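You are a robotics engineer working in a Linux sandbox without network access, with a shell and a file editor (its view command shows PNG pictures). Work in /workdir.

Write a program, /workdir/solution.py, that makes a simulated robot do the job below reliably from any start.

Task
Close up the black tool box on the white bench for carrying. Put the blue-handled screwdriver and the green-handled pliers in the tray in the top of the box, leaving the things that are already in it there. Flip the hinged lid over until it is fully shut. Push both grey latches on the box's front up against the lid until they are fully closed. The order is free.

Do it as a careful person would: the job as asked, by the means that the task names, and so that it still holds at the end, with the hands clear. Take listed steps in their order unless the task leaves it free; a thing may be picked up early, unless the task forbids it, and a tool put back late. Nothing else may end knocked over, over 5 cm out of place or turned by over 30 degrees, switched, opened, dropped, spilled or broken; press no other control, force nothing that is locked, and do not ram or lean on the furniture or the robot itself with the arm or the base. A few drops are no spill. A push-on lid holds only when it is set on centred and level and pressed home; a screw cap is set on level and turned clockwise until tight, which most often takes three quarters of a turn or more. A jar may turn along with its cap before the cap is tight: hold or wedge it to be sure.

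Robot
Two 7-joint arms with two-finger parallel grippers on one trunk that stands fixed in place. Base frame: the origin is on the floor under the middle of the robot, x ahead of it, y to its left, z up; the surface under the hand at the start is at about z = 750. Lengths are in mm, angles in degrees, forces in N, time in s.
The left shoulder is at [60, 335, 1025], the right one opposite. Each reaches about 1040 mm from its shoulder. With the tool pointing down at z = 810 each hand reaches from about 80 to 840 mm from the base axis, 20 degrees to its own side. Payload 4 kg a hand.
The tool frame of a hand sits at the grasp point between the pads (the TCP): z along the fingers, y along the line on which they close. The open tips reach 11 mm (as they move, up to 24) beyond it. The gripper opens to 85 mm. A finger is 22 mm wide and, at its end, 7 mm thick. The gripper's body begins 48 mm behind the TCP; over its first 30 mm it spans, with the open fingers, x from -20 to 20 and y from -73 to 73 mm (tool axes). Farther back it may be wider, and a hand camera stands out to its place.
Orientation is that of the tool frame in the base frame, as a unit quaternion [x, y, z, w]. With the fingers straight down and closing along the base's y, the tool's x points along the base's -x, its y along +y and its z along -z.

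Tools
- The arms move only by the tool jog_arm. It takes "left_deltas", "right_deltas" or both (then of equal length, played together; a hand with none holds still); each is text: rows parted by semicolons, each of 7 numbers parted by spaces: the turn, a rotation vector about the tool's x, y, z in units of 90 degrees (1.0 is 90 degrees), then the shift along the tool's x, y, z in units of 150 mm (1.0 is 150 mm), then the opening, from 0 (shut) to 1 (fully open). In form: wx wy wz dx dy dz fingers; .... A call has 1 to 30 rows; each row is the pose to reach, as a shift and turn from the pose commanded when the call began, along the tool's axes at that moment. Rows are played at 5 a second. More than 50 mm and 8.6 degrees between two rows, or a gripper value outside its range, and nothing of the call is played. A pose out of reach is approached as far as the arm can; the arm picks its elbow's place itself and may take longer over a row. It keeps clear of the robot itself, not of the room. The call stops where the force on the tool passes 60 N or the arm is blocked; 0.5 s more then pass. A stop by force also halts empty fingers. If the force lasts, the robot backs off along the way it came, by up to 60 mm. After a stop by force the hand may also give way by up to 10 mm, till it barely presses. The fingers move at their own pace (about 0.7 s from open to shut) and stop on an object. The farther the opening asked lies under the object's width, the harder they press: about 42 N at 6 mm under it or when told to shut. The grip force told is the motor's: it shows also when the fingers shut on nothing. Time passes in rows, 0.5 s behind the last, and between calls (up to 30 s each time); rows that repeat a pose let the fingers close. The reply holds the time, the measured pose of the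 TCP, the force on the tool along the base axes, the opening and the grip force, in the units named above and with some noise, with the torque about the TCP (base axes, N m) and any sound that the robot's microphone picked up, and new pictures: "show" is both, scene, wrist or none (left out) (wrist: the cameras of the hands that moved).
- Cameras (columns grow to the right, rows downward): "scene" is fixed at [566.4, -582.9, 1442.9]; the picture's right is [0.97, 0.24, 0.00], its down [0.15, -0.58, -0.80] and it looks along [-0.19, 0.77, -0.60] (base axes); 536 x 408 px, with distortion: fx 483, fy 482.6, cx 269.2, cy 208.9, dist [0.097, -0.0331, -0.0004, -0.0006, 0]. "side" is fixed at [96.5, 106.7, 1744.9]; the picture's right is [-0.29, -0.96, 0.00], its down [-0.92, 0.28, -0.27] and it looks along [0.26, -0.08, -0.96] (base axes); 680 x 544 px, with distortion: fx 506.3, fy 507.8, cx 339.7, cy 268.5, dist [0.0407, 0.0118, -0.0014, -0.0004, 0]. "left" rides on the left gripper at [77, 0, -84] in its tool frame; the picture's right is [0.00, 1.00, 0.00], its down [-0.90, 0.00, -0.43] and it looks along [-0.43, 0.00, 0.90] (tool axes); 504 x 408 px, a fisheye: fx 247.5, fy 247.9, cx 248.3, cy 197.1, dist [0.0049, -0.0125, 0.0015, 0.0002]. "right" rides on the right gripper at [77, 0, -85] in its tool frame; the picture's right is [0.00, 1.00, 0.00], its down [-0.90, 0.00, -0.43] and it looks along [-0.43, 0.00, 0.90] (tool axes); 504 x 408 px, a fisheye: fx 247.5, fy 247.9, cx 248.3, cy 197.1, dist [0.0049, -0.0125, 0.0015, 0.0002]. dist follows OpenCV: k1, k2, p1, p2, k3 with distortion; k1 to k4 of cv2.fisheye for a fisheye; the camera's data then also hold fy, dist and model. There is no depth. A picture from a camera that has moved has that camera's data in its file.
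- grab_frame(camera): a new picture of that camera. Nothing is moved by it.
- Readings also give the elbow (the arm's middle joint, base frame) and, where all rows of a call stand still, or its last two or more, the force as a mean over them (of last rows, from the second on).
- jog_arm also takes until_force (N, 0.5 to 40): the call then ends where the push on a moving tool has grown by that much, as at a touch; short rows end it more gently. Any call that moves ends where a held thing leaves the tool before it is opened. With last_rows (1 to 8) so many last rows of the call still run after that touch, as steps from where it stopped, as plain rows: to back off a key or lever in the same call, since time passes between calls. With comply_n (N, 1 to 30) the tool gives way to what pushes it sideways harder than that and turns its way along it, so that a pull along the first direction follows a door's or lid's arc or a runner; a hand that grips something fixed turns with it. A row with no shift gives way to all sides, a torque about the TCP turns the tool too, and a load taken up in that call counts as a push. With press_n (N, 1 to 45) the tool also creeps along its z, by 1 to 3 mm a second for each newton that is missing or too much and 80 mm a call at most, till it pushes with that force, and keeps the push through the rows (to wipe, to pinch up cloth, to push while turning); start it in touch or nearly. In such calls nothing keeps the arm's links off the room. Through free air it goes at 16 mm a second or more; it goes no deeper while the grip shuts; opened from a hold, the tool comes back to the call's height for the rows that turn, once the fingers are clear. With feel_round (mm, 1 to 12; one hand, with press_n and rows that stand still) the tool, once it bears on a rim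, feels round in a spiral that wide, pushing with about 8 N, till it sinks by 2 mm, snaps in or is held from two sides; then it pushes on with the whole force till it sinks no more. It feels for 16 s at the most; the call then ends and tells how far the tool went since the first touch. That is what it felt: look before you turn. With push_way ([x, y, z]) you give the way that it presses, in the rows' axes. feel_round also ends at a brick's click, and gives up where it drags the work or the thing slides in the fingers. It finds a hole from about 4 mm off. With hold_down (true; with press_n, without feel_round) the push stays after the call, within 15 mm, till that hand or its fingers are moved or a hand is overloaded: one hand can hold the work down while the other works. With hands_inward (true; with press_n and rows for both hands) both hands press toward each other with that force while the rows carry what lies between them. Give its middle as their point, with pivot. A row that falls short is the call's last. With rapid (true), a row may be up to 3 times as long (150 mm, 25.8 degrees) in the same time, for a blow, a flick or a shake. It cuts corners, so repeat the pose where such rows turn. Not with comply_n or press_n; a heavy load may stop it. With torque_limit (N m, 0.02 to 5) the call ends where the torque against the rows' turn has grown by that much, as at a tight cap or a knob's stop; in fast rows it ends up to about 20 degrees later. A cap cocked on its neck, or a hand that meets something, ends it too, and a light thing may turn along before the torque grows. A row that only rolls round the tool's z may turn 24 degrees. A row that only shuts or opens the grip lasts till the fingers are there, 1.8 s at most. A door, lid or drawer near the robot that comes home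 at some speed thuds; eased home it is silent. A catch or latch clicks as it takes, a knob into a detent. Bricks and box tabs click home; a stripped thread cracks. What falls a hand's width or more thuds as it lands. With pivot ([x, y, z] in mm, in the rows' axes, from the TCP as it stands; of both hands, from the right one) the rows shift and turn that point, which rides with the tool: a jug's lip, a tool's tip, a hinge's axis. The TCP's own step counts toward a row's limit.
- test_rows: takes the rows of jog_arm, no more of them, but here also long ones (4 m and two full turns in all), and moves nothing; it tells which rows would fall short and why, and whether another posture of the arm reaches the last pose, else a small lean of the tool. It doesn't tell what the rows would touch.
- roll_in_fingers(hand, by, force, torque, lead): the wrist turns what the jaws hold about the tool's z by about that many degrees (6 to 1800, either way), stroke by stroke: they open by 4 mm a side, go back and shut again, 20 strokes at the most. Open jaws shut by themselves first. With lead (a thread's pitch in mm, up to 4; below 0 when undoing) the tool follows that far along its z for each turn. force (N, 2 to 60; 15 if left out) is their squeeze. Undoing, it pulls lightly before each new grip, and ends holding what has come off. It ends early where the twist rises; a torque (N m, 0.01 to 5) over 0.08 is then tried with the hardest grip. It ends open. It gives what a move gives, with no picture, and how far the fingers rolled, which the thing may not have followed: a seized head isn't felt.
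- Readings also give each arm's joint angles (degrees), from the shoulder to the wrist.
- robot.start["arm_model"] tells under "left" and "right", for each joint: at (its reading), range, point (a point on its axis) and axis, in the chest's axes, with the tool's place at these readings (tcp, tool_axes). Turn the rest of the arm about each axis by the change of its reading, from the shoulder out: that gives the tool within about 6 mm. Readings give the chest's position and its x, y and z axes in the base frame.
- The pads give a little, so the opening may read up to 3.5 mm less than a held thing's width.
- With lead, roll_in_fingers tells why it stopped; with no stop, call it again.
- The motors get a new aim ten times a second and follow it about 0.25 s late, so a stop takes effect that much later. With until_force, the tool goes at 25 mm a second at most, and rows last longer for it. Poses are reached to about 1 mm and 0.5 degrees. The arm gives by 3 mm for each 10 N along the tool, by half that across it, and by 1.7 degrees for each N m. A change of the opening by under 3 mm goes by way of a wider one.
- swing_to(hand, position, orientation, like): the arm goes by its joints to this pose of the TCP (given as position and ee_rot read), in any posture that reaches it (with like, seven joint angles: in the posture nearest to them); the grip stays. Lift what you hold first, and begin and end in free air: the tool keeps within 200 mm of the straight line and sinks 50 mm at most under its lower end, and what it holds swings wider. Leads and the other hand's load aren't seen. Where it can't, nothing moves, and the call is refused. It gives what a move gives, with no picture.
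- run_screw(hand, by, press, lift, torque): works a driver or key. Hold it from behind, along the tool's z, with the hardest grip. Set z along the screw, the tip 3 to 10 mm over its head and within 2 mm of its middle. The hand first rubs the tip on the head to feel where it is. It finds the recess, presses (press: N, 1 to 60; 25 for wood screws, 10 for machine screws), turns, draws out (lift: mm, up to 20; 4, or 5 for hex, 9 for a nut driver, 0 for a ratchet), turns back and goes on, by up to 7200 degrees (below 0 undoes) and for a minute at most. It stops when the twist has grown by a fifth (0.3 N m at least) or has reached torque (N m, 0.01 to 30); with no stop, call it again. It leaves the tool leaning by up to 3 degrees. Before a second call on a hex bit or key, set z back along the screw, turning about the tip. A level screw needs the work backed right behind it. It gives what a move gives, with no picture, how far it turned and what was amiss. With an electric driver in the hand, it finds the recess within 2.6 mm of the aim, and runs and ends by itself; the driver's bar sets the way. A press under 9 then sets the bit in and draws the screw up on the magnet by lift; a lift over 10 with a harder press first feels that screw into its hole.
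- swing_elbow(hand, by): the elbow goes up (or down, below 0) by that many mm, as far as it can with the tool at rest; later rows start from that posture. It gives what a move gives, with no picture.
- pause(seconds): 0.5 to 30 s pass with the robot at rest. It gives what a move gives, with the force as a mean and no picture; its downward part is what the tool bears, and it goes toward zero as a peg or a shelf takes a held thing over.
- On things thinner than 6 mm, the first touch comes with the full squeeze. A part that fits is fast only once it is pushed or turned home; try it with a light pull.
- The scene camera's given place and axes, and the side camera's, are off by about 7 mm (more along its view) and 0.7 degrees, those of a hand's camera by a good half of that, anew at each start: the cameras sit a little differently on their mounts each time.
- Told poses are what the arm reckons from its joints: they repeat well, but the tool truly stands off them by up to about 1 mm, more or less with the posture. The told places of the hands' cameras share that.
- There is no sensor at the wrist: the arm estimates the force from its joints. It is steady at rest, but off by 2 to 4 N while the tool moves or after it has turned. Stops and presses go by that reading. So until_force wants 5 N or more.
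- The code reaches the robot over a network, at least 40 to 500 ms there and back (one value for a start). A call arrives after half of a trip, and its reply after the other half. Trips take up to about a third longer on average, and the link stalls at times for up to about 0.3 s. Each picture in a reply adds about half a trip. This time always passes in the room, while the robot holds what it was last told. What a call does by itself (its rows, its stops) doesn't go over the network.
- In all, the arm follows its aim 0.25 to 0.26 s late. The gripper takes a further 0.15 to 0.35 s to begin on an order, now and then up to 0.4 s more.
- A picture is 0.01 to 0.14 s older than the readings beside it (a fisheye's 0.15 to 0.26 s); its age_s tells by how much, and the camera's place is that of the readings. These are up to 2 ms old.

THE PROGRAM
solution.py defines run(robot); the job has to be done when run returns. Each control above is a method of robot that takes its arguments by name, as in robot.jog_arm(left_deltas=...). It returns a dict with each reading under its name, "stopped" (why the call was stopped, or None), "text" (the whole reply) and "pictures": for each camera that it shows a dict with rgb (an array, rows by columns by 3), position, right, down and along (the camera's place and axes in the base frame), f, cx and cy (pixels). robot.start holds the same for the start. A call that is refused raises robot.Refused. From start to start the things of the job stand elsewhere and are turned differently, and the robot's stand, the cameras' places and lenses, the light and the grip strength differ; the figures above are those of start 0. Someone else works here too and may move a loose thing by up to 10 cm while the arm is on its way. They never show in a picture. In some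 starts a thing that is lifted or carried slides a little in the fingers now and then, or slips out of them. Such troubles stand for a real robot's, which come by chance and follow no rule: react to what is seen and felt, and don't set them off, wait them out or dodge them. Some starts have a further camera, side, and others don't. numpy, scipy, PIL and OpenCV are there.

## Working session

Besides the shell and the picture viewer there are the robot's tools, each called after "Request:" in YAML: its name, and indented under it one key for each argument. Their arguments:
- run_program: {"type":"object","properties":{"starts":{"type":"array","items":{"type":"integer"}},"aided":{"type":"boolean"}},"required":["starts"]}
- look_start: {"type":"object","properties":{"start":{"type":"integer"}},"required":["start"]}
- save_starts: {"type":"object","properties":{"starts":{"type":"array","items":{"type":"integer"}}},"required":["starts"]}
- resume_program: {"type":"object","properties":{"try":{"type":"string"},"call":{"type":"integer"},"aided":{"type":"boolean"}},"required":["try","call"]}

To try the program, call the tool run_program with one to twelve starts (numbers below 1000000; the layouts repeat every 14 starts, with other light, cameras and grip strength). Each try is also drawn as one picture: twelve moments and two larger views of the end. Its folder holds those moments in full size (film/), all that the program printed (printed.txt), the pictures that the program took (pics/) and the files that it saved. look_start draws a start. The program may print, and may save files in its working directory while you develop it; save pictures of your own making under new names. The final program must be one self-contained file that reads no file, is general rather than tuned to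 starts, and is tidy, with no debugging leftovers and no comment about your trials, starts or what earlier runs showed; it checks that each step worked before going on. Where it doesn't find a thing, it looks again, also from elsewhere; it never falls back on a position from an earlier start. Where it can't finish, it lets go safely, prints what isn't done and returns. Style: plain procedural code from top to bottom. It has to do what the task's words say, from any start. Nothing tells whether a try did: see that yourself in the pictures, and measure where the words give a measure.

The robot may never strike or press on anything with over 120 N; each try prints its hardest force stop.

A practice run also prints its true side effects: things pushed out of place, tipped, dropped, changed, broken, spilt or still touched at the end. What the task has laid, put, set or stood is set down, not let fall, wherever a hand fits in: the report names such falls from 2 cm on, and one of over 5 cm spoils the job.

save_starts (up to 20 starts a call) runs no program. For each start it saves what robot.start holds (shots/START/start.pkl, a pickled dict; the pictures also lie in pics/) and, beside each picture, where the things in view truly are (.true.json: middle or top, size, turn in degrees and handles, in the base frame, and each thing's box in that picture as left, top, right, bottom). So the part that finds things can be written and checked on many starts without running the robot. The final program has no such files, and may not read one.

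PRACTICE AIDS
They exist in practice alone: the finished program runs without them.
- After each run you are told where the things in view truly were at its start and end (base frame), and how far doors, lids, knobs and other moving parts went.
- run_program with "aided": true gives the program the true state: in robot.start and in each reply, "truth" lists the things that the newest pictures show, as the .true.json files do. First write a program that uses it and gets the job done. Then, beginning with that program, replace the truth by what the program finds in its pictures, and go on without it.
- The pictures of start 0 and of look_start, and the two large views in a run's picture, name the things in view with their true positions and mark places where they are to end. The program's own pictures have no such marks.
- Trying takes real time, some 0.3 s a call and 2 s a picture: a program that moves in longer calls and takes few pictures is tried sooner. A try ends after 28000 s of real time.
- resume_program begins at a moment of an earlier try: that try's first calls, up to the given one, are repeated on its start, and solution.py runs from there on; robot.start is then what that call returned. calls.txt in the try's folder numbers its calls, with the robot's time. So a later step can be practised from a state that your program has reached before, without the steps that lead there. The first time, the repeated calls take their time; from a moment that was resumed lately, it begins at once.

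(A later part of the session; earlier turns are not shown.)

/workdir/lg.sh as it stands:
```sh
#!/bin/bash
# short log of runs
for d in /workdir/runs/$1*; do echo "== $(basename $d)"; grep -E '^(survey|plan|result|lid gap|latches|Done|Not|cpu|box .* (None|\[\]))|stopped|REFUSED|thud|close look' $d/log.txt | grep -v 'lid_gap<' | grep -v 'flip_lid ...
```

```bash
cd /workdir; ls; cat mk.sh; wc -l dev/*.py; ./lg.sh 010 | head -150
```

```text
common.py
dev
lg.sh
log.txt
mk.sh
pics
runs
shots
sol.py
solution.py
start0
#!/bin/bash
cd /workdir/dev
if [ "$1" = final ]; then cat a_head.py b_geom.py c_arm.py d_see.py e_plan.py f_steps.py | grep -v '#DEBUG' > ../solution.py
else cat a_head.py b_geom.py c_arm.py d_see.py e_plan.py f_steps.py $1 debug.py > ../solution.py; fi
cat a_head.py b_geom.py c_arm.py d_see.py e_plan.py f_steps.py > ../sol.py
   92 dev/a_head.py
   53 dev/b_geom.py
  129 dev/c_arm.py
  259 dev/d_see.py
   42 dev/debug.py
  195 dev/e_plan.py
    7 dev/ed.py
  286 dev/f_steps.py
   37 dev/lib0.py
   20 dev/off1.py
   18 dev/off2.py
   17 dev/off3.py
   21 dev/off4.py
   20 dev/off5.py
   22 dev/off6.py
   27 dev/off7.py
   24 dev/off8.py
   55 dev/t1.py
    9 dev/t2.py
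   14 dev/t_drop.py
   31 dev/t_wall.py
   15 dev/vis.py
 1393 total
== 010_start105
survey {'pliers': ([321, -29, 750], 180), 'screwdriver': ([312, 111, 750], 7)}
plan carry pliers right [22.  0. 26.] [ 0.  0. -1.] 52 [[-248, -60, 750], [-248, -60, 762], [-248, -60, 762], [-248, -60, 910], [0, -102, 910], [0, -102, 836]]
   close look pliers 110 [-1.5 -0.   0. ] [0. 0. 0.] 0.9387159280348673
   close look pliers 45 [-1.5 -0.   0. ] [0. 0. 0.] 0.9323780134522655
result True
survey {'pliers': ([568, -75, 836], 90), 'screwdriver': ([312, 111, 750], 7)}
plan carry screwdriver left [-38.   0.  26.] [ 0.  0. -1.] 51 [[-257, 79, 750], [-257, 79, 762], [-257, 79, 762], [-257, 79, 910], [0, 108, 910], [0, 108, 836]]
   close look screwdriver 110 [ 1.3 -3.1  0. ] [ 0.   0.  -0.3] 0.9525482947240306
   close look screwdriver 45 [0.6 0.6 0. ] [0.  0.  0.2] 0.932781029609736
result True
survey {'pliers': ([568, -75, 836], 90), 'screwdriver': ([566, 140, 836], 92)}
lid gap 1.5832192447005582
latches [74, 81]
latches [0, 80]
latches [0, 0]
Done: both tools are in the tray, the lid is shut and both latches are closed.
cpu 9.655332795
== 010_start106
survey {'pliers': ([335, -127, 750], -99), 'screwdriver': ([371, 160, 750], 92)}
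plan carry pliers left [22.  0. 26.] [ 0.  0. -1.] 52 [[-248, -102, 750], [-248, -102, 762], [-248, -102, 762], [-248, -102, 910], [12, 0, 910], [12, 0, 836]]
   close look pliers 110 [-4.7  1.1  0. ] [0.  0.  0.4] 0.9378831988792056
   close look pliers 45 [ 7.4 64.6  0. ] [ 0.   0.  19.8] 0.9346851622651041
result False
survey {'pliers': ([400, -139, 750], -78), 'screwdriver': ([371, 160, 750], 92)}
plan carry pliers right [11.  0. 26.] [ 0.5   0.   -0.87] 52 [[-184, -114, 750], [-184, -114, 762], [-214, -114, 762], [-214, -114, 910], [0, -102, 910], [0, -102, 836]]
   close look pliers 110 [0.5 2.9 0. ] [ 0.   0.  -0.4] 0.9359528630802675
   close look pliers 45 [-1.4 -0.7  0. ] [0. 0. 0.] 0.9332764665346384
result True
survey {'pliers': ([581, -135, 836], 90), 'screwdriver': ([371, 159, 750], 92)}
plan carry screwdriver right [-46.   0.  27.] [ 0.5   0.   -0.87] 51 [[-213, 184, 750], [-213, 184, 762], [-243, 184, 762], [-243, 184, 910], [0, 108, 910], [0, 108, 836]]
   close look screwdriver 110 [ 4.4 -0.9  0. ] [ 0.   0.  -0.3] 0.9565398024203868
   close look screwdriver 45 [-0.9 -0.7  0. ] [ 0.   0.  -0.2] 0.946527837134964
result True
survey {'pliers': ([581, -135, 836], 90), 'screwdriver': ([579, 80, 836], 91)}
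lid gap 1.9832192447006491
latches [78, 71]
latches [0, 71]
latches [0, 0]
Done: both tools are in the tray, the lid is shut and both latches are closed.
cpu 12.063810271
== 010_start108
survey {'pliers': ([380, -144, 750], -171), 'screwdriver': ([359, 21, 750], 103)}
plan carry pliers left [27.  0. 27.] [-0.26  0.   -0.97] 52 [[-218, -123, 750], [-218, -123, 762], [-239, -101, 762], [-239, -101, 910], [0, -102, 910], [0, -102, 836]]
   close look pliers 110 [-3.6  0.5  0. ] [0.  0.  0.3] 0.9230874835979752
   close look pliers 45 [-0.2 -0.3  0. ] [ 0.   0.  -0.4] 0.9322912641343775
result True
survey {'pliers': ([595, -126, 836], 90), 'screwdriver': ([359, 21, 750], 103)}
plan carry screwdriver left [-38.   0.  26.] [ 0.  0. -1.] 51 [[-238, 43, 750], [-238, 43, 762], [-238, 43, 762], [-238, 43, 910], [0, 108, 910], [0, 108, 836]]
   close look screwdriver 110 [ 0.1 -3.4  0. ] [ 0.   0.  -0.6] 0.9640168066912037
   close look screwdriver 45 [0.2 1.5 0. ] [0.  0.  2.1] 0.9452596551963917
result True
survey {'pliers': ([595, -126, 836], 90), 'screwdriver': ([591, 86, 836], 93)}
lid gap 1.7832192447006037
latches [78, 77]
latches [0, 77]
latches [0, 0]
Done: both tools are in the tray, the lid is shut and both latches are closed.
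cpu 10.248657868
== 010_start109
survey {'pliers': ([330, -49, 750], -90), 'screwdriver': ([303, 110, 750], 166)}
plan carry pliers left [11.  0. 26.] [ 0.5   0.   -0.87] 52 [[-206, -114, 750], [-206, -114, 762], [-221, -114, 762], [-221, -114, 910], [12, -108, 910], [12, -108, 836]]
   close look pliers 110 [-1.5 -0.   0. ] [0. 0. 0.] 0.9118511282557599
   close look pliers 45 [-1.5 -2.   0. ] [0. 0. 0.] 0.8815513872738051
result True
survey {'pliers': ([549, -42, 836], -89), 'screwdriver': ([303, 110, 750], 166)}
plan carry screwdriver left [-34.   0.  27.] [-0.26  0.   -0.97] 51 [[-233, 46, 750], [-233, 46, 762], [-233, 46, 762], [-233, 46, 910], [0, 108, 910], [0, 108, 836]]
   close look screwdriver 110 [-1.2 -1.3  0. ] [ 0.   0.  -0.4] 0.9038719334815102
   close look screwdriver 45 [1.9 0.2 0. ] [0.  0.  0.2] 0.9053392128934941
result True
survey {'pliers': ([549, -42, 836], -89), 'screwdriver': ([529, 172, 836], 97)}
lid gap 1.8832192447006264
latches [81, 72]
latches [0, 72]
latches [0, 0]
Done: both tools are in the tray, the lid is shut and both latches are closed.
cpu 9.91831644
== 010_start110
survey {'pliers': ([352, -95, 750], -177), 'screwdriver': ([350, 244, 750], -137)}
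plan carry pliers left [22.  0. 26.] [ 0.  0. -1.] 52 [[-245, -122, 750], [-245, -122, 762], [-275, -122, 762], [-275, -122, 910], [-6, 102, 910], [-6, 102, 836]]
   close look pliers 110 [-2.3 -0.1  0. ] [ 0.   0.  -0.1] 0.9127441389660277
   close look pliers 45 [-0.1 -0.   0. ] [0. 0. 0.] 0.9042557317575596
result True
survey {'pliers': ([589, 133, 836], -90), 'screwdriver': ([349, 243, 750], -137)}
plan carry screwdriver left [-38.   0.  26.] [ 0.  0. -1.] 51 [[-248, 217, 750], [-248, 217, 762], [-248, 217, 762], [-248, 217, 910], [0, -108, 910], [0, -108, 836]]
   close look screwdriver 110 [-2.2  0.2  0. ] [0.  0.  0.2] 0.9439930753545939
   close look screwdriver 45 [-0.1  0.1  0. ] [ 0.   0.  -0.1] 0.9325346334372417
result True
survey {'pliers': ([589, 132, 836], -90), 'screwdriver': ([594, -79, 836], -92)}
lid gap 0.8832192447006264
latches [78, 77]
latches [0, 78]
latches [0, 0]
Done: both tools are in the tray, the lid is shut and both latches are closed.
cpu 10.709442139
== 010_start111
survey {'pliers': ([303, -43, 750], -157), 'screwdriver': ([331, 168, 750], -4)}
plan carry pliers left [22.  0. 26.] [ 0.  0. -1.] 52 [[-235, -69, 750], [-235, -69, 762], [-235, -69, 762], [-235, -69, 910], [0, -102, 910], [0, -102, 836]]
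   close look pliers 110 [-0.6  0.   0. ] [ 0.   0.  -0.6] 0.9507947346873228
   close look pliers 45 [-0.2  0.7  0. ] [0. 0. 0.] 0.9476191209493269
result True
survey {'pliers': ([536, -82, 836], 89), 'screwdriver': ([331, 168, 750], -4)}
plan carry screwdriver right [-38.   0.  26.] [ 0.  0. -1.] 51 [[-208, 143, 750], [-208, 143, 762], [-229, 121, 762], [-229, 121, 910], [48, -42, 910], [48, -42, 836]]
   close look screwdriver 110 [ 0.8 -0.3  0. ] [ 0.   0.  -0.3] 0.9585153313635957
   close look screwdriver 45 [-0.1 -0.   0. ] [ 0.   0.  -0.3] 0.9468391633496029
result True
survey {'pliers': ([537, -82, 836], 90), 'screwdriver': ([581, -18, 836], -96)}
lid gap 1.3832192447006264
latches [77, 75]
latches [0, 79]
latches [0, 0]
Done: both tools are in the tray, the lid is shut and both latches are closed.
cpu 10.082434063
```

```bash
cd /workdir; cat dev/a_head.py dev/b_geom.py dev/c_arm.py
```

```text
"""Put the screwdriver and the pliers in the tool box's tray, shut the lid and close both latches.

Lengths are in mm, angles in degrees. The box frame has its origin on the floor under the middle of
the box, x from the latches toward the hinge and z up. A pose is a pair: place, rotation matrix.
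"""
import functools
import itertools

import cv2
import numpy as np
from scipy.ndimage import map_coordinates
from scipy.optimize import least_squares, minimize
from scipy.spatial.distance import cdist
from scipy.spatial.transform import Rotation

X, Y, Z = np.eye(3)
DOWN = np.diag([-1.0, 1.0, -1.0])
SIDE = {"left": 1, "right": -1}
OTHER = {"left": "right", "right": "left"}
WIDE_OPEN = 85.0

BENCH_Z = 750.0
TRAY_Z = BENCH_Z + 86
RIM_Z = BENCH_Z + 130
BOX_HALF = (112.0, 240.0)
LID_HALF = (117.0, 242.0)
TRAY_HALF = (98.0, 218.0)
HINGE = np.array([117.0, 0.0, RIM_Z + 2])
LID_THICK, LID_OPEN = 24.0, 119.0
LATCH_PIVOTS = [np.array([-117.0, y, BENCH_Z + 101]) for y in (-150.0, 150.0)]
LATCH_LENGTH, LATCH_HALF, LATCH_TAB = 60.0, 20.0, 10.0
LATCH_OUT, LATCH_HOME = 76.0, 7.0

CARRY_Z = RIM_Z + 30
TRAVEL_Z = RIM_Z + 130
HOVER = 110.0
MARGIN = 6.0
FINGER_LIFT = 1.5
NEAREST_X = 270.0
AHEAD = np.array([550.0, 0.0, 0.0]), np.eye(3)
TOP_VIEWS = [("right", (-105, 0, 390)), ("right", (-105, 0, 400)), ("left", (-105, 0, 430)), ("left", (-105, 0, 390))]
BENCH_VIEWS = [("right", [(-230, -120, 410), (-230, 120, 410)]),
               ("left", [(-260, 0, 330), (-200, 300, 430)]),
               ("right", [(-200, -300, 430)])]

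CAMERA_AT = np.array([77.0, 0.0, -84.5])
GRID = 2.0
BENCH_PATCH = np.arange(-480, 120, GRID), np.arange(-500, 500, GRID), BENCH_Z
TRAY_PATCH = np.arange(-110, 111, GRID), np.arange(-236, 237, GRID), TRAY_Z
PAD_FLANK = (44.2, 49.7), (-26.0, 9.0)


def beads(*corners):
    """Balls (x, y, z, radius) strung densely along straight lines."""
    return np.vstack([np.linspace(a, b, int(np.linalg.norm(np.subtract(a, b)) / (0.7 * min(a[3], b[3]))) + 2)
                      for a, b in zip(corners, corners[1:])])


def both_sides(balls):
    return np.vstack([balls, balls * [1, -1, 1, 1]])


# Behind the fingers: palm, wrist, the block on one side, and the two cameras on the other.
HAND_BODY = np.vstack([beads((0, -20, -72, 22), (0, 20, -72, 22)),
                       beads((0, 0, -108, 40), (0, 0, -150, 42), (0, 0, -310, 48)),
                       both_sides(beads((-48, 12, -95, 11), (-48, 12, -116, 11))),
                       beads((50, 0, -118, 10), (84, 0, -100, 20)),
                       beads((62, -32, -155, 18), (62, 32, -155, 18))])

# A tool's frame lies under its middle on what it rests on, x toward its tip.
# A grip is its place along the tool, the width there and its cost; from DRAG_COST on it is only fit to drag.
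# Hooks are places along the tool behind which shut fingers can rake it.
DRAG_COST = 100
TOOLS = {
    "pliers": {
        "height": 7.0,
        "handle": both_sides(beads((-77, 20.5, 7, 5.5), (-43, 23.5, 7, 5.5), (8, 8, 7, 5.5))),
        "steel": both_sides(beads((14, 7, 7, 5), (32, 8, 7, 5), (78, 0, 7, 3))),
        "grips": [(22, 26, 0), (-48, 57, 45), (55, 16, 100)],
        "hooks": (10, 30, 50, 68, -35, -50, -68),
    },
    "screwdriver": {
        "height": 12.5,
        "handle": np.vstack([beads((-71, -6, 12.5, 6), (-71, 6, 12.5, 6)),
                             beads((-65, 0, 12.5, 12.5), (-31, 0, 12.5, 12.5), (-17, 0, 12.5, 8), (-10, 0, 12.5, 9))]),
        "steel": beads((0, 0, 12.5, 3), (74, 0, 12.5, 3.5)),
        "grips": [(-38, 25, 0), (-28, 25, 12), (-52, 25, 20), (-10, 19, 100), (20, 6, 110), (50, 6, 120)],
        "hooks": (5, -15, 30, -38, 60, -60),
    },
}


# ---------------------------------------------------------------- geometry

def turn(axis, degrees):
    return cv2.Rodrigues(np.radians(degrees) * np.asarray(axis, float))[0]


def turn_between(first, second):
    """The rotation vector, in degrees and in the first's axes, that leads to the second."""
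    return Rotation.from_matrix(first.T @ second).as_rotvec(degrees=True)


def flat_pose(x, y, yaw, z=0.0):
    return np.array([x, y, z], float), turn(Z, yaw)


def to_base(frame, points):
    return np.asarray(points, float) @ frame[1].T + frame[0]


def to_frame(frame, points):
    return (np.asarray(points, float) - frame[0]) @ frame[1]


def compose(frame, pose):
    return to_base(frame, pose[0]), frame[1] @ pose[1]


def relative(frame, pose):
    return to_frame(frame, pose[0]), frame[1].T @ pose[1]


def shifted(pose, shift):
    return pose[0] + shift, pose[1]


def at_height(pose, z):
    return shifted(pose, (z - pose[0][2]) * Z)


def backed(pose, distance):
    return shifted(pose, -distance * pose[1][:, 2])


def fill_in(poses, step, swing):
    """The way through the poses, without the first, in steps of at most step mm and swing degrees."""
    way = []
    for (p0, r0), (p1, r1) in zip(poses, poses[1:]):
        spin = turn_between(r0, r1)
        count = int(max(np.linalg.norm(p1 - p0) / step, np.linalg.norm(spin) / swing)) + 1
        way += [(p0 + (p1 - p0) * i / count, r0 @ turn(spin, i / count)) for i in range(1, count + 1)]
    return way


# ---------------------------------------------------------------- arm postures

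def arm_shape(job, hand, joints):
    """The tool's pose, and each joint's point and axis, at these joint angles."""
    start = job["robot"].start
    model = start["arm_model"][hand]
    link = np.array(start["chest position"]), np.array(start["chest axes"]).T
    points, axes = [], []
    for point, axis, angle, at in zip(model["point"], model["axis"], joints, model["at"]):
        points.append(to_base(link, point))
        axes.append(link[1] @ axis)
        spin = turn(axis, angle - at)
        link = compose(link, (point - spin @ point, spin))
    return compose(link, (model["tcp"], np.array(model["tool_axes"]).T)), np.array(points), np.array(axes)


def solve_joints(job, hand, joints, pose):
    """The joint angles next to the given ones that reach the pose, or None."""
    joints = np.array(joints, float)
    for _ in range(30):
        (place, rot), points, axes = arm_shape(job, hand, joints)
        miss = np.r_[(pose[0] - place) / 300, cv2.Rodrigues(pose[1] @ rot.T)[0].ravel()]
        if np.linalg.norm(miss) < 0.003:
            return joints
        jacobian = np.hstack([np.cross(axes, place - points) / 300, axes]).T
        change = np.degrees(jacobian.T @ np.linalg.solve(jacobian @ jacobian.T + 0.002 * np.eye(6), miss))
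        joints += change * min(1.0, 30 / np.abs(change).max())
    return None


def posture_room(job, hand, joints):
    """How far a posture keeps from joint ends, a stretched elbow, the bench and the trunk (about degrees)."""
    low, high = np.array(job["robot"].start["arm_model"][hand]["range"]).T
    _, points, _ = arm_shape(job, hand, joints)
    forearm = np.linspace(points[3], points[5], 6)
    return min((joints - low).min(), (high - joints).min(), joints[3] - 15,
               (points[3, 2] - BENCH_Z - 300) / 5, (np.hypot(*forearm[:, :2].T).min() - 100) / 3)


def best_posture(job, hand, poses):
    """The posture at the first pose that leaves most room on the way through all, and that room."""
    side = SIDE[hand]
    way = fill_in(poses, 80, 25)
    wrist = backed(poses[0], 310)[0] - [60, 335 * side, 0]
    bearing = -side * np.degrees(np.arctan2(wrist[1], wrist[0]))
    best = None, -np.inf
    for swivel in (0, -25, 25, -50, 50):
        seed = np.array([bearing + swivel, 25, swivel, 90, 0, 65, 0], float)
        roll = arm_shape(job, hand, seed)[0][1].T @ poses[0][1]
        seed[6] = side * np.degrees(np.arctan2(roll[1, 0] - roll[0, 1], roll[0, 0] + roll[1, 1]))
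        first = solve_joints(job, hand, seed, poses[0])
        if first is None:
            continue
        joints = first = (first + 180) % 360 - 180
        room = posture_room(job, hand, first)
        for pose in way:
            joints = solve_joints(job, hand, joints, pose) if room > max(best[1], 0) else None
            if joints is None:
                room = -np.inf
                break
            room = min(room, posture_room(job, hand, joints))
        if room > best[1]:
            best = first, room
        if room > 20:
            break
    return best


# ---------------------------------------------------------------- moving

def hand_pose(job, hand):
    reply = job["reply"]
    return np.array(reply[hand + "_position"], float), Rotation.from_quat(reply[hand + "_ee_rot"]).as_matrix()


def move(job, hand, poses, step=30.0, swing=7.0, rest=0, **options):
    """Take the hand through the poses along straight lines. True if it got to the last."""
    way = fill_in([hand_pose(job, hand)] + list(poses), step, swing)
    way += way[-1:] * rest
    for first in range(0, len(way), 30):
        here = hand_pose(job, hand)
        rows = [[*turn_between(here[1], rot) / 90, *to_frame(here, place) / 150, job["opening"][hand] / WIDE_OPEN]
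                for place, rot in way[first:first + 30]]
        text = "; ".join(" ".join(f"{value:.5f}" for value in row) for row in rows)
        try:
            job["reply"] = job["robot"].jog_arm(**{hand + "_deltas": text}, **options)
        except job["robot"].Refused:
            return False
        job["clicked"] |= "click" in job["reply"]["text"]
        if job["reply"]["stopped"]:
            return False
    return np.linalg.norm(hand_pose(job, hand)[0] - way[-1][0]) < 8


def set_fingers(job, hand, opening):
    """Open or shut the fingers where the hand is; gives the opening that they come to."""
    job["opening"][hand] = opening
    row = f"0 0 0 0 0 0 {opening / WIDE_OPEN:.4f}"
    job["reply"] = job["robot"].jog_arm(**{hand + "_deltas": "; ".join([row] * 3)})
    return job["reply"][hand + "_opening"]


def swing_to(job, hand, pose, joints=None):
    """Go through free air to a pose, in the given posture or else a roomy one."""
    if joints is None:
        joints = best_posture(job, hand, [pose])[0]
    if joints is None:
        return False
    try:
        job["reply"] = job["robot"].swing_to(hand=hand, position=pose[0].tolist(), like=joints.tolist(),
                                             orientation=Rotation.from_matrix(pose[1]).as_quat().tolist())
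    except job["robot"].Refused:
        return False
    return not job["reply"]["stopped"]


def park(job, hand):
    """Put the hand high at its own side."""
    pose = np.array([390.0, 420.0 * SIDE[hand], 1180.0]), turn(Z, 60 * SIDE[hand]) @ DOWN
    if np.linalg.norm(hand_pose(job, hand)[0] - pose[0]) > 20:
        swing_to(job, hand, pose)


def travel(job, hand, pose, joints=None):
    """Bring a hand to a high pose over the work, with the other one out of the way."""
    park(job, OTHER[hand])
    return swing_to(job, hand, pose, joints)
```

```bash
cd /workdir; cat dev/d_see.py dev/e_plan.py
```

```text
# ---------------------------------------------------------------- pictures

def make_view(job, hand, picture):
    """A hand camera's picture as layers of brightness and handle tints, with the camera's pose."""
    red, green, blue = cv2.split(cv2.GaussianBlur(picture["rgb"].astype(np.float32), (0, 0), 0.7))
    axes = np.column_stack([picture[axis] for axis in ("right", "down", "along")])
    return {"lens": picture, "eye": (picture["position"] + axes @ job["mount"][hand], axes),
            "light": np.log((red + green + blue) / 3 + 30),
            "pliers": (green - red) / (green + red + 30),
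            "screwdriver": (blue - green) / (blue + green + 30)}


def take_view(job, hand):
    """A new view from a hand at rest, with its own fingers blanked out."""
    job["reply"] = job["robot"].pause(seconds=0.5)
    view = make_view(job, hand, job["robot"].grab_frame(camera=hand)["pictures"][hand])
    fingers = carried(hand_pose(job, hand), finger_balls(job["reply"][hand + "_opening"]))
    radii = 2 + view["lens"]["f"] * fingers[:, 3] / np.linalg.norm(fingers[:, :3] - view["eye"][0], axis=1)
    for (column, row), radius in zip(project(view, fingers[:, :3]), radii):
        for layer in ("light", *TOOLS):
            cv2.circle(view[layer], (round(column), round(row)), round(radius), np.nan, -1)
    return view


def project(view, points):
    """Columns and rows at which the points show."""
    lens = view["lens"]
    x, y, z = np.moveaxis(to_frame(view["eye"], points), -1, 0)
    k = lens.get("dist", np.zeros(5))
    off_axis = np.hypot(x, y) + 1e-9
    angle = np.minimum(np.arctan2(off_axis, z), 1.5)
    if lens.get("model") == "fisheye":
        radius = angle * np.polyval([k[3], k[2], k[1], k[0], 1], angle ** 2)
    else:
        radius = np.tan(angle) * np.polyval([k[4], k[1], k[0], 1], np.tan(angle) ** 2)
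    return np.stack([lens["cx"] + lens["f"] * radius * x / off_axis,
                     lens["cy"] + lens.get("fy", lens["f"]) * radius * y / off_axis], -1)


def sample(view, layer, points):
    """A layer's values where the points show; NaN outside the picture."""
    pixels = project(view, points)
    values = map_coordinates(view[layer], [pixels[..., 1], pixels[..., 0]], order=1, cval=np.nan)
    lens = view["lens"]
    return np.where(np.linalg.norm(pixels - [lens["cx"], lens["cy"]], axis=-1) < lens["f"], values, np.nan)


def level_grid(xs, ys, z):
    return np.stack([*np.meshgrid(xs, ys, indexing="ij"), np.full((len(xs), len(ys)), z)], -1)


def look_from(job, first_hand, spots):
    """Views from camera spots (x, y and height over the bench), by the other hand where this one can't reach."""
    views = []
    for x, y, height in spots:
        pose = compose(job["box"], (np.array([x, y, BENCH_Z + height]) - DOWN @ CAMERA_AT, DOWN))
        for hand in (first_hand, OTHER[first_hand]):
            joints, room = best_posture(job, hand, [pose])
            if room > 5 and travel(job, hand, pose, joints):
                views.append(take_view(job, hand))
                break
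    return views


def fit_mount(view, pose):
    """How far a hand's camera sits from its told place, judged by the light flanks of its open pads."""
    (inner, outer), (rear, tip) = PAD_FLANK
    edges = ([((11, inner, z), Y) for z in np.linspace(rear + 2, tip - 4, 10)]
             + [((11, outer, z), -Y) for z in np.linspace(rear + 2, tip - 14, 6)]
             + [((11, y, rear), Z) for y in np.linspace(inner + 1.5, outer - 1, 6)])
    points, lighter = (np.vstack([part, part * [1, -1, 1]]) for part in np.moveaxis(np.array(edges), 1, 0))
    shift = np.zeros(3)
    for step, gap in ((1.4, 1.5), (0.2, 1.0)):
        shifts = shift + step * np.array(list(itertools.product(range(-12, 13), repeat=3)))
        light, dark = (sample(view, "light", to_base(pose, points + way * lighter - shifts[:, None]))
                       for way in (gap, -gap))
        scores = np.tanh(2 * (light - dark)).mean(1)
        shift = shifts[scores.argmax()]
    return view["eye"][1].T @ pose[1] @ shift


# ---------------------------------------------------------------- finding the box

def box_outline(shut):
    """Points on the front and end edges of the rim, or of the shut lid, and their outward directions."""
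    (depth, width), z = BOX_HALF, HINGE[2] + LID_THICK if shut else RIM_Z - 3
    front = [(-depth, y, z) for y in np.r_[-205:-189:15, -90:91:15, 190:206:15]]
    ends = [(x, side * width, z) for side in (-1, 1) for x in range(-75, 76, 15)]
    return np.array(front + ends), np.array([-X] * len(front) + [Y * np.sign(y) for _, y, _ in ends])


def search_box(views, near, shut):
    """The rough pose, around the given one, at which the box's outline is dark within and bright without."""
    shifts = level_grid(np.arange(-150, 151, 10), np.arange(-200, 201, 10), 0).reshape(-1, 3)
    points, outward = box_outline(shut)
    best, best_score = near, -np.inf
    for yaw in range(-27, 28, 3):
        rot = turn(Z, yaw)
        outer, inner = (near[0] + shifts[:, None] + (points + gap * outward)[::2] @ rot.T for gap in (8, -12))
        steps = np.hstack([sample(view, "light", outer) - sample(view, "light", inner) for view in views])
        scores = np.nan_to_num(np.tanh(steps * (4 if shut else 1))).mean(1) - np.linalg.norm(shifts, axis=1) / 1500
        if scores.max() > best_score:
            best, best_score = (near[0] + shifts[scores.argmax()], rot), scores.max()
    return best


def outline_gaps(view, box, shut, reach):
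    """The outline's points that show clearly against the bench, their directions, and how far out they show."""
    points, outward = box_outline(shut)
    offsets = np.arange(-reach - 2, reach + 2.1, 0.5)
    light = np.exp(sample(view, "light", to_base(box, points[:, None] + offsets[:, None] * outward[:, None])))
    rise = np.nan_to_num((light[:, 8:] - light[:, :-8]) / light.max(1, keepdims=True))
    weight = np.maximum(rise - 0.8 * rise.max(1, keepdims=True), 1e-9)
    against_bench = ((to_frame(box, view["eye"][0]) - points) * outward).sum(1) < 15
    clear = against_bench & (rise.max(1) > 0.12)
    return points[clear], outward[clear], (weight @ offsets[4:-4] / weight.sum(1))[clear]


def fit_box(views, box, shut):
    """Refine a rough pose of the box. None if its outline isn't there."""
    for reach in (18, 9, 5):
        points, outward, gaps = map(np.concatenate, zip(*(outline_gaps(view, box, shut, reach) for view in views)))
        if min(np.abs(outward[:, :2]).sum(0)) < 6:
            return None
        effect = np.column_stack([outward[:, :2], np.radians(np.cross(points, outward)[:, 2])])
        fit = least_squares(lambda change: effect @ change - gaps, np.zeros(3), loss="soft_l1")
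        box = compose(box, flat_pose(*fit.x))
    return box if (np.abs(fit.fun) < 3).sum() >= 16 else None


def latch_angle(job, view, pivot):
    """The angle at which a latch's outline shows darkest against the bench, seen from above."""
    eye = to_frame(job["box"], view["eye"][0])
    scores = []
    for angle in range(166):
        latch = pivot, turn(Y, -angle)
        tab = LATCH_TAB * np.sign(LATCH_LENGTH - to_frame(latch, eye)[2])
        end = to_base(latch, [(tab, y, LATCH_LENGTH) for y in range(-15, 16, 3)])
        flanks = [to_base(latch, [(0, side * LATCH_HALF, z) for z in range(30, 51, 5)]) for side in (-1, 1)]
        steps = [sample(view, "light", to_base(job["box"], edge + 3 * outward))
                 - sample(view, "light", to_base(job["box"], edge - 3 * outward))
                 for edge, outward in zip([end] + flanks, (-X, -Y, Y))]
        scores.append(np.nansum(np.tanh(2 * np.concatenate(steps))))
    return int(np.argmax(scores))


# ---------------------------------------------------------------- finding the tools

def handle_depth(kind, x, y):
    """How far points of a tool's own plane lie inside its coloured handle."""
    parts = TOOLS[kind]["handle"]
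    return (parts[:, 3] - np.hypot(x[..., None] - parts[:, 0], y[..., None] - parts[:, 1])).max(-1)


def handle_template(kind, x, y):
    """Weights that give the mean of the handle less the mean of its surroundings."""
    depth = handle_depth(kind, x, y)
    inside = np.clip(depth / 2 + 0.5, 0, 1)
    around = (depth > -12) * (1 - inside)
    return inside / inside.sum() - around / around.sum()


def hidden(job, view, points):
    """Which points of the bench the box or a latch hides in a view (box frame)."""
    eye = to_frame(job["box"], view["eye"][0])
    rim, latch = (points + (eye - points) * (z - points[..., 2:]) / (eye[2] - points[..., 2:])
                  for z in (RIM_Z, LATCH_PIVOTS[0][2] + 8))
    by_box = (np.abs(rim[..., :2]) < BOX_HALF).all(-1) | (np.abs(points[..., :2]) + 15 < BOX_HALF).all(-1)
    by_latch = ((np.abs(np.abs(latch[..., 1]) - LATCH_PIVOTS[1][1]) < LATCH_HALF + 3)
                & (np.abs(latch[..., 0] - LATCH_PIVOTS[1][0]) < LATCH_LENGTH + 4))
    return (by_box | by_latch) & (points[..., 2] < TRAY_Z)


def merged(job, views, layer, points):
    """A layer's mean over the views that show the points (box frame); NaN where none does."""
    values = np.array([np.where(hidden(job, view, points), np.nan, sample(view, layer, to_base(job["box"], points)))
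                       for view in views])
    count = np.isfinite(values).sum(0)
    return np.where(count > 0, np.nansum(values, 0) / np.maximum(count, 1), np.nan)


def shaft_darkness(job, views, lie):
    """How plainly a dark line, from 0 to about 1, runs where the screwdriver's shaft would be."""
    strip = level_grid(np.arange(6, 66, 2), np.arange(-10, 11, 2), TOOLS["screwdriver"]["height"])
    across = merged(job, views, "light", to_base(lie, strip)).reshape(5, 6, -1).mean(1)
    left, right = across[:, :1], across[:, -1:]
    dips = np.nan_to_num(np.minimum(left, right) - np.abs(left - right) / 2 - across).clip(0, 1)
    return (np.tanh(6 * dips[:, 2:-2].max(1)) + dips[:, 5]).mean() / 1.5


def match_tool(job, views, kind, xs, ys, floor, heading=Z):
    """The tool's best fitting pose on a level patch (box frame) and its likeness, from 0 to 1.

    Where it isn't plain which end is which, the tip is taken to point along the heading, if that is level.
    """
    tint = merged(job, views, kind, level_grid(xs, ys, floor + TOOLS[kind]["height"]))
    if np.isnan(tint).all():
        return None, 0.0
    seen = np.isfinite(tint).astype(np.float32)
    tint = np.nan_to_num(np.clip(tint - np.clip(np.nanmedian(tint), -0.04, 0.02), 0, 0.12), nan=0.035)
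    patch = level_grid(np.arange(-62, 63, GRID), np.arange(-62, 63, GRID), 0)
    middle = TOOLS[kind]["handle"][:, 0].mean()
    peaks = []
    for yaw in range(0, 360, 10):
        x, y, _ = np.moveaxis(patch @ turn(Z, yaw), -1, 0)
        weights = handle_template(kind, x + middle, y)
        scores = cv2.filter2D(tint, -1, weights, borderType=cv2.BORDER_CONSTANT)
        row, column = np.unravel_index(scores.argmax(), scores.shape)
        peaks.append((scores.max(), xs[row], ys[column], yaw))
    weights = handle_template(kind, patch[..., 0] + middle, patch[..., 1])
    patch, weights = patch[weights != 0], weights[weights != 0]

    def lie_of(guess):
        return compose(flat_pose(*guess, floor), flat_pose(-middle, 0, 0))

    def under(guess, layer):
        x, y, _ = to_base(flat_pose(*guess), patch).T
        return map_coordinates(layer, [(x - xs[0]) / GRID, (y - ys[0]) / GRID], order=1)

    def misfit(guess):
        shaft = shaft_darkness(job, views, lie_of(guess)) if kind == "screwdriver" else 0
        return -weights @ under(guess, tint) - 0.05 * shaft

    guesses = [np.array(max(peaks)[1:], float) + [0, 0, flip] for flip in (0, 180)]
    simplex = np.vstack([np.zeros(3), np.diag([3.0, 3.0, 6.0])])
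    best = min((minimize(misfit, guess, method="Nelder-Mead",
                         options={"initial_simplex": guess + simplex, "xatol": 0.2}) for guess in guesses),
               key=lambda fit: fit.fun - 0.02 * heading @ turn(Z, fit.x[2]) @ X).x
    shown = under(best, seen) > 0.99
    weights, tints = weights[shown], under(best, tint)[shown]
    if weights[weights > 0].sum() < 0.4 or weights[weights < 0].sum() > -0.2:
        return None, 0.0
    shape = np.cov(weights, tints)[0, 1] / weights.std() / np.hypot(tints.std(), 0.01)
    colour = (tints[weights > 0].mean() - tints[weights < 0].mean()) / 0.05
    return lie_of(best), shape * np.clip(colour, 0, 1)


def find_tool(job, views, kind, patches):
    """Where on these patches the tool lies (box frame), or None."""
    lie, likeness = max((match_tool(job, views, kind, *patch) for patch in patches), key=lambda fit: fit[1])
    print('   find', kind, len(views), round(likeness, 2))  #DEBUG
    return lie if likeness > 0.5 else None


def tray_clutter(job, view, lies):
    """Balls on the outlines of whatever lies in the tray, the two tools aside."""
    points = level_grid(np.arange(-84, 89, GRID), np.arange(-200, 201, GRID), TRAY_Z + 8)
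    busy = np.zeros(points.shape[:2], bool)
    for layer, least in (("light", 0.07), ("screwdriver", 0.04)):
        picture = cv2.GaussianBlur(sample(view, layer, to_base(job["box"], points)), (0, 0), 1)
        busy |= np.hypot(*np.gradient(picture)) > least
    spots = points[6:-6:2, 6:-6:2][busy[6:-6:2, 6:-6:2]]
    balls = np.column_stack([spots, np.ones(len(spots))])
    for kind, lie in lies.items():
        if lie is not None and len(balls):
            balls = balls[ball_gaps(balls, tool_balls(kind, lie)) > 12]
    return balls


# ---------------------------------------------------------------- planning a carry (box frame)

def carried(pose, balls):
    return np.column_stack([to_base(pose, balls[:, :3]), balls[:, 3]])


def tool_balls(kind, lie):
    return carried(lie, np.vstack([TOOLS[kind]["handle"], TOOLS[kind]["steel"]]))


def tip_reach(opening):
    """How far the finger tips stand beyond the TCP; they swing on links as they close."""
    return np.sqrt(57.5 ** 2 - (opening / 2 - 5.7) ** 2) - 33


@functools.lru_cache(maxsize=None)
def finger_balls(opening):
    half, tip = opening / 2, tip_reach(opening)
    knuckle = 56 + 7 * opening / WIDE_OPEN, -66 - 23 * opening / WIDE_OPEN
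    parts = [beads((x, half + 3.7, tip - 3.7, 3.7), (x, half + 3.7, tip - 35, 3.7)) for x in (-7.3, 0, 7.3)]
    parts += [beads((0, half + 7, tip - 15, 7), (0, half + 7, tip - 37, 7))]
    parts += [beads((x, half + 9, tip - 44, 8), (x, half + 24, tip - 51, 8), (x, *knuckle, 8)) for x in (-7, 7)]
    parts += [beads((x, half + 7, tip - 46, 7), (x, 13, -77, 7)) for x in (-13, 0, 13)]
    return both_sides(np.vstack(parts))


def ball_gaps(balls, others):
    return (cdist(balls[:, :3], others[:, :3]) - others[:, 3]).min(1, initial=np.inf) - balls[:, 3]


def block_gaps(points, low, high):
    beyond = np.maximum(low - points, points - np.array(high))
    return np.linalg.norm(np.maximum(beyond, 0), axis=1) + np.minimum(beyond.max(1), 0)


def clearance(balls, clutter):
    """The least gap between balls and the box's walls, the tray's walls, the latches, the open lid or clutter."""
    points = balls[:, :3]
    section = np.column_stack([block_gaps(points[:, :2], -np.array(BOX_HALF), BOX_HALF), points[:, 2]])
    gaps = [block_gaps(section, (-12, TRAY_Z), (0, RIM_Z)), block_gaps(section, (-25, 0), (-4, TRAY_Z + 26)),
            block_gaps(to_frame((HINGE, turn(Y, LID_OPEN)), points),
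                       (-2 * LID_HALF[0], -LID_HALF[1], 0), (0, LID_HALF[1], LID_THICK))]
    gaps += [block_gaps(to_frame((pivot, turn(Y, -LATCH_OUT)), points),
                        (-9, -LATCH_HALF, 0), (9, LATCH_HALF, LATCH_LENGTH)) for pivot in LATCH_PIVOTS]
    return min((np.min(gaps, 0) - balls[:, 3]).min(), ball_gaps(balls, clutter).min())


def is_clear(balls, poses, clutter, margin):
    return all(clearance(carried(pose, balls), clutter) >= margin for pose in poses[:1] + fill_in(poses, 15, 10))


def way_in(hold):
    return [at_height(backed(hold, HOVER), TRAVEL_Z), backed(hold, HOVER), hold]


def way_out(hold):
    return [hold, backed(hold, 20), at_height(backed(hold, 20), TRAVEL_Z)]


def roomiest_arm(job, poses):
    """Room, hand and first posture of the arm that passes most easily through the poses."""
    postures = {hand: best_posture(job, hand, [compose(job["box"], pose) for pose in poses]) for hand in SIDE}
    hand = max(SIDE, key=lambda hand: postures[hand][1])
    return {"room": postures[hand][1], "hand": hand, "joints": postures[hand][0]}


def grip_choices(kind):
    """Ways to take hold of a lying tool, cheapest first: cost, hand's pose in the tool's frame, width, opening."""
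    ways = []
    for (along, width, cost), lean, tilt, flip, play in itertools.product(
            TOOLS[kind]["grips"], range(-45, 46, 15), range(-36, 37, 6), (0, 180), (26, 14)):
        camera_drop = max(lean if flip else -lean, 0)
        cost += 0.6 * abs(lean) + 0.5 * camera_drop + 2.5 * abs(tilt) + DRAG_COST * (abs(tilt) > 12) + 8 * (play < 20)
        ways.append((cost + flip / 60, along, width, lean, tilt, flip, play))
    for cost, along, width, lean, tilt, flip, play in sorted(ways):
        rot = turn(X, tilt) @ turn(Y, lean) @ turn(Z, flip) @ DOWN
        aim = np.array([along, 0, TOOLS[kind]["height"]]), rot
        fingers = carried(aim, np.vstack([finger_balls(width), finger_balls(width + play)]))
        rise = (FINGER_LIFT - (fingers[:, 2] - fingers[:, 3]).min()) / -rot[2, 2]
        pad_end = to_base(backed(aim, rise), [[x, 0, tip_reach(width)] for x in (-7, 7)])
        if pad_end[:, 2].min() < aim[0][2] - (3 if cost < DRAG_COST else 1):
            yield cost, backed(aim, rise), width, width + play


def tray_spots(kind, clutter):
    """Roomy places for the tool, lengthwise in the tray, best first.

    The screwdriver's handle keeps to the middle part, where the shaft fits whichever way it points.
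    """
    spots = []
    for yaw, half in itertools.product((90, -90), (-1, 1)):
        farthest = 48 if kind == "screwdriver" and yaw * half < 0 else 114
        lies = [flat_pose(x, half * y, yaw, TRAY_Z) for x in range(-54, 55, 6) for y in range(0, farthest + 1, 6)]
        rooms = [min(clearance(tool_balls(kind, lie), clutter), 25) + abs(lie[0][1]) / 100 - abs(lie[0][0]) / 20
                 for lie in lies]
        spots.append((max(rooms), lies[np.argmax(rooms)]))
    spots.sort(key=lambda spot: -spot[0])
    return [lie for room, lie in spots if room > spots[0][0] - 8]


def bench_shifts():
    """Level shifts away from the box's front or along it, shortest first."""
    return [np.zeros(3)] + [turn(Z, bearing) @ X * length for length in range(15, 140, 15)
                            for bearing in (180, 135, 225, 90, 270)]


def stays_over_bench(job, lie, shift):
    return shift[0] > -1 or to_base(job["box"], lie[0] + shift)[0] > NEAREST_X


def ways_to_tray(job, lie, spots):
    """Ways for the tool itself: off the floor, out from under a latch if need be, over the rim and down."""
    shifts, height = (bench_shifts(), CARRY_Z) if lie[0][2] < TRAY_Z else ([np.zeros(3)], RIM_Z + 2)
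    for shift in shifts:
        out = shifted(lie, shift + 12 * Z)
        if stays_over_bench(job, lie, shift):
            start = [lie, shifted(lie, 12 * Z), out, at_height(out, height)]
            yield start, [[at_height(spot, height), spot] for spot in spots]


def ways_to_open_bench(job, kind, lie, clutter):
    """Ways along the bench to where the hand can take the tool from straight above."""
    _, grip, _, opening = next(grip_choices(kind))
    hand = np.vstack([finger_balls(opening), HAND_BODY])
    for shift in bench_shifts()[1:]:
        end = shifted(lie, shift)
        holds = [compose(end, (grip[0], turn(Z, flip) @ grip[1])) for flip in (0, 180)]
        if stays_over_bench(job, lie, shift) and any(is_clear(hand, way_in(hold), clutter, 15) for hold in holds):
            yield [lie, shifted(lie, 5 * Z), shifted(end, 5 * Z)], [[end]]


def plan_carry(job, kind, lie, clutter, skip):
    """A hand, grip and way that bring the tool into the tray, or else out to where it can be taken.

    The first skip grips that would do are passed over, so that a failed one isn't repeated.
    """
    spots = tray_spots(kind, clutter)
    tool = tool_balls(kind, flat_pose(0, 0, 0))
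    on_bench = lie[0][2] < TRAY_Z
    margin = MARGIN if on_bench else 2
    tool_margin = min(MARGIN, clearance(carried(lie, tool), clutter) - 1) if on_bench else -np.inf
    plans = []
    for cost, grip, width, opening in grip_choices(kind):
        approach = way_in(compose(lie, grip))
        if not is_clear(np.vstack([finger_balls(opening), HAND_BODY]), approach[::-1], clutter, margin):
            continue
        holding = carried(grip, np.vstack([finger_balls(width), HAND_BODY]))
        drag = on_bench and cost >= DRAG_COST
        ways = ways_to_open_bench(job, kind, lie, clutter) if drag else ways_to_tray(job, lie, spots)
        start, ends = next(((start, ends) for start, ends in ways if is_clear(tool, start, clutter, tool_margin)
                            and is_clear(holding, start, clutter, margin - 1)), (None, []))
        options = []
        for end in (end for end in ends if is_clear(holding, start[-1:] + end, clutter, 2)):
            poses = approach + [compose(step, grip) for step in start[2:] + end[:-1]] + way_out(compose(end[-1], grip))
            options.append({"kind": kind, "grip": grip, "width": width, "opening": opening, "way": start + end,
                            **roomiest_arm(job, poses)})
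        if any(option["room"] > 8 for option in options):
            plans.append(max(options, key=lambda option: min(option["room"], 20)))
        if len(plans) > skip:
            break
    return plans[-1] if plans else None


def hook_choices(kind, side):
    """Poses, in the tool's frame, of shut fingers that stand just behind it and lean toward that side of it."""
    tool = tool_balls(kind, flat_pose(0, 0, 0))
    ways = [(8 * rank + tilt + abs(lean), along, tilt, lean, roll) for (rank, along), tilt, lean, roll
            in itertools.product(enumerate(TOOLS[kind]["hooks"]), (10, 20, 28, 36), (-30, 0, 30), (0, 90, 180, 270))]
    for _, along, tilt, lean, roll in sorted(ways):
        rot = turn(X, -side * tilt) @ turn(Y, lean) @ turn(Z, roll) @ DOWN
        aim = backed((along * X, rot), tip_reach(0))
        fingers = carried(aim, finger_balls(0))
        aim = shifted(aim, (FINGER_LIFT - (fingers[:, 2] - fingers[:, 3]).min()) * Z)
        for behind in range(0, 60, 2):
            hook = shifted(aim, -side * behind * Y)
            if ball_gaps(carried(hook, finger_balls(0)), tool).min() > 2:
                yield hook
                break


def plan_rake(job, kind, lie, clutter, skip):
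    """A hand and way that draw a tool out from the box's wall where no grip fits. For skip see plan_carry."""
    side = np.sign(lie[1][:2, 1] @ (lie[0][:2] - np.clip(lie[0][:2], -np.array(TRAY_HALF), TRAY_HALF)))
    way = [lie, shifted(lie, 65 * side * lie[1][:, 1])]
    plans = []
    for hook in hook_choices(kind, side) if side else []:
        poses = way_in(compose(way[0], hook)) + way_out(compose(way[1], hook))
        if is_clear(np.vstack([finger_balls(0), HAND_BODY]), poses[2::-1] + poses, clutter, 3):
            plan = {"kind": kind, "grip": hook, "opening": 0, "way": way, **roomiest_arm(job, poses)}
            plans += [plan] if plan["room"] > 5 else []
        if len(plans) > skip:
            break
    return plans[-1] if plans else None
```

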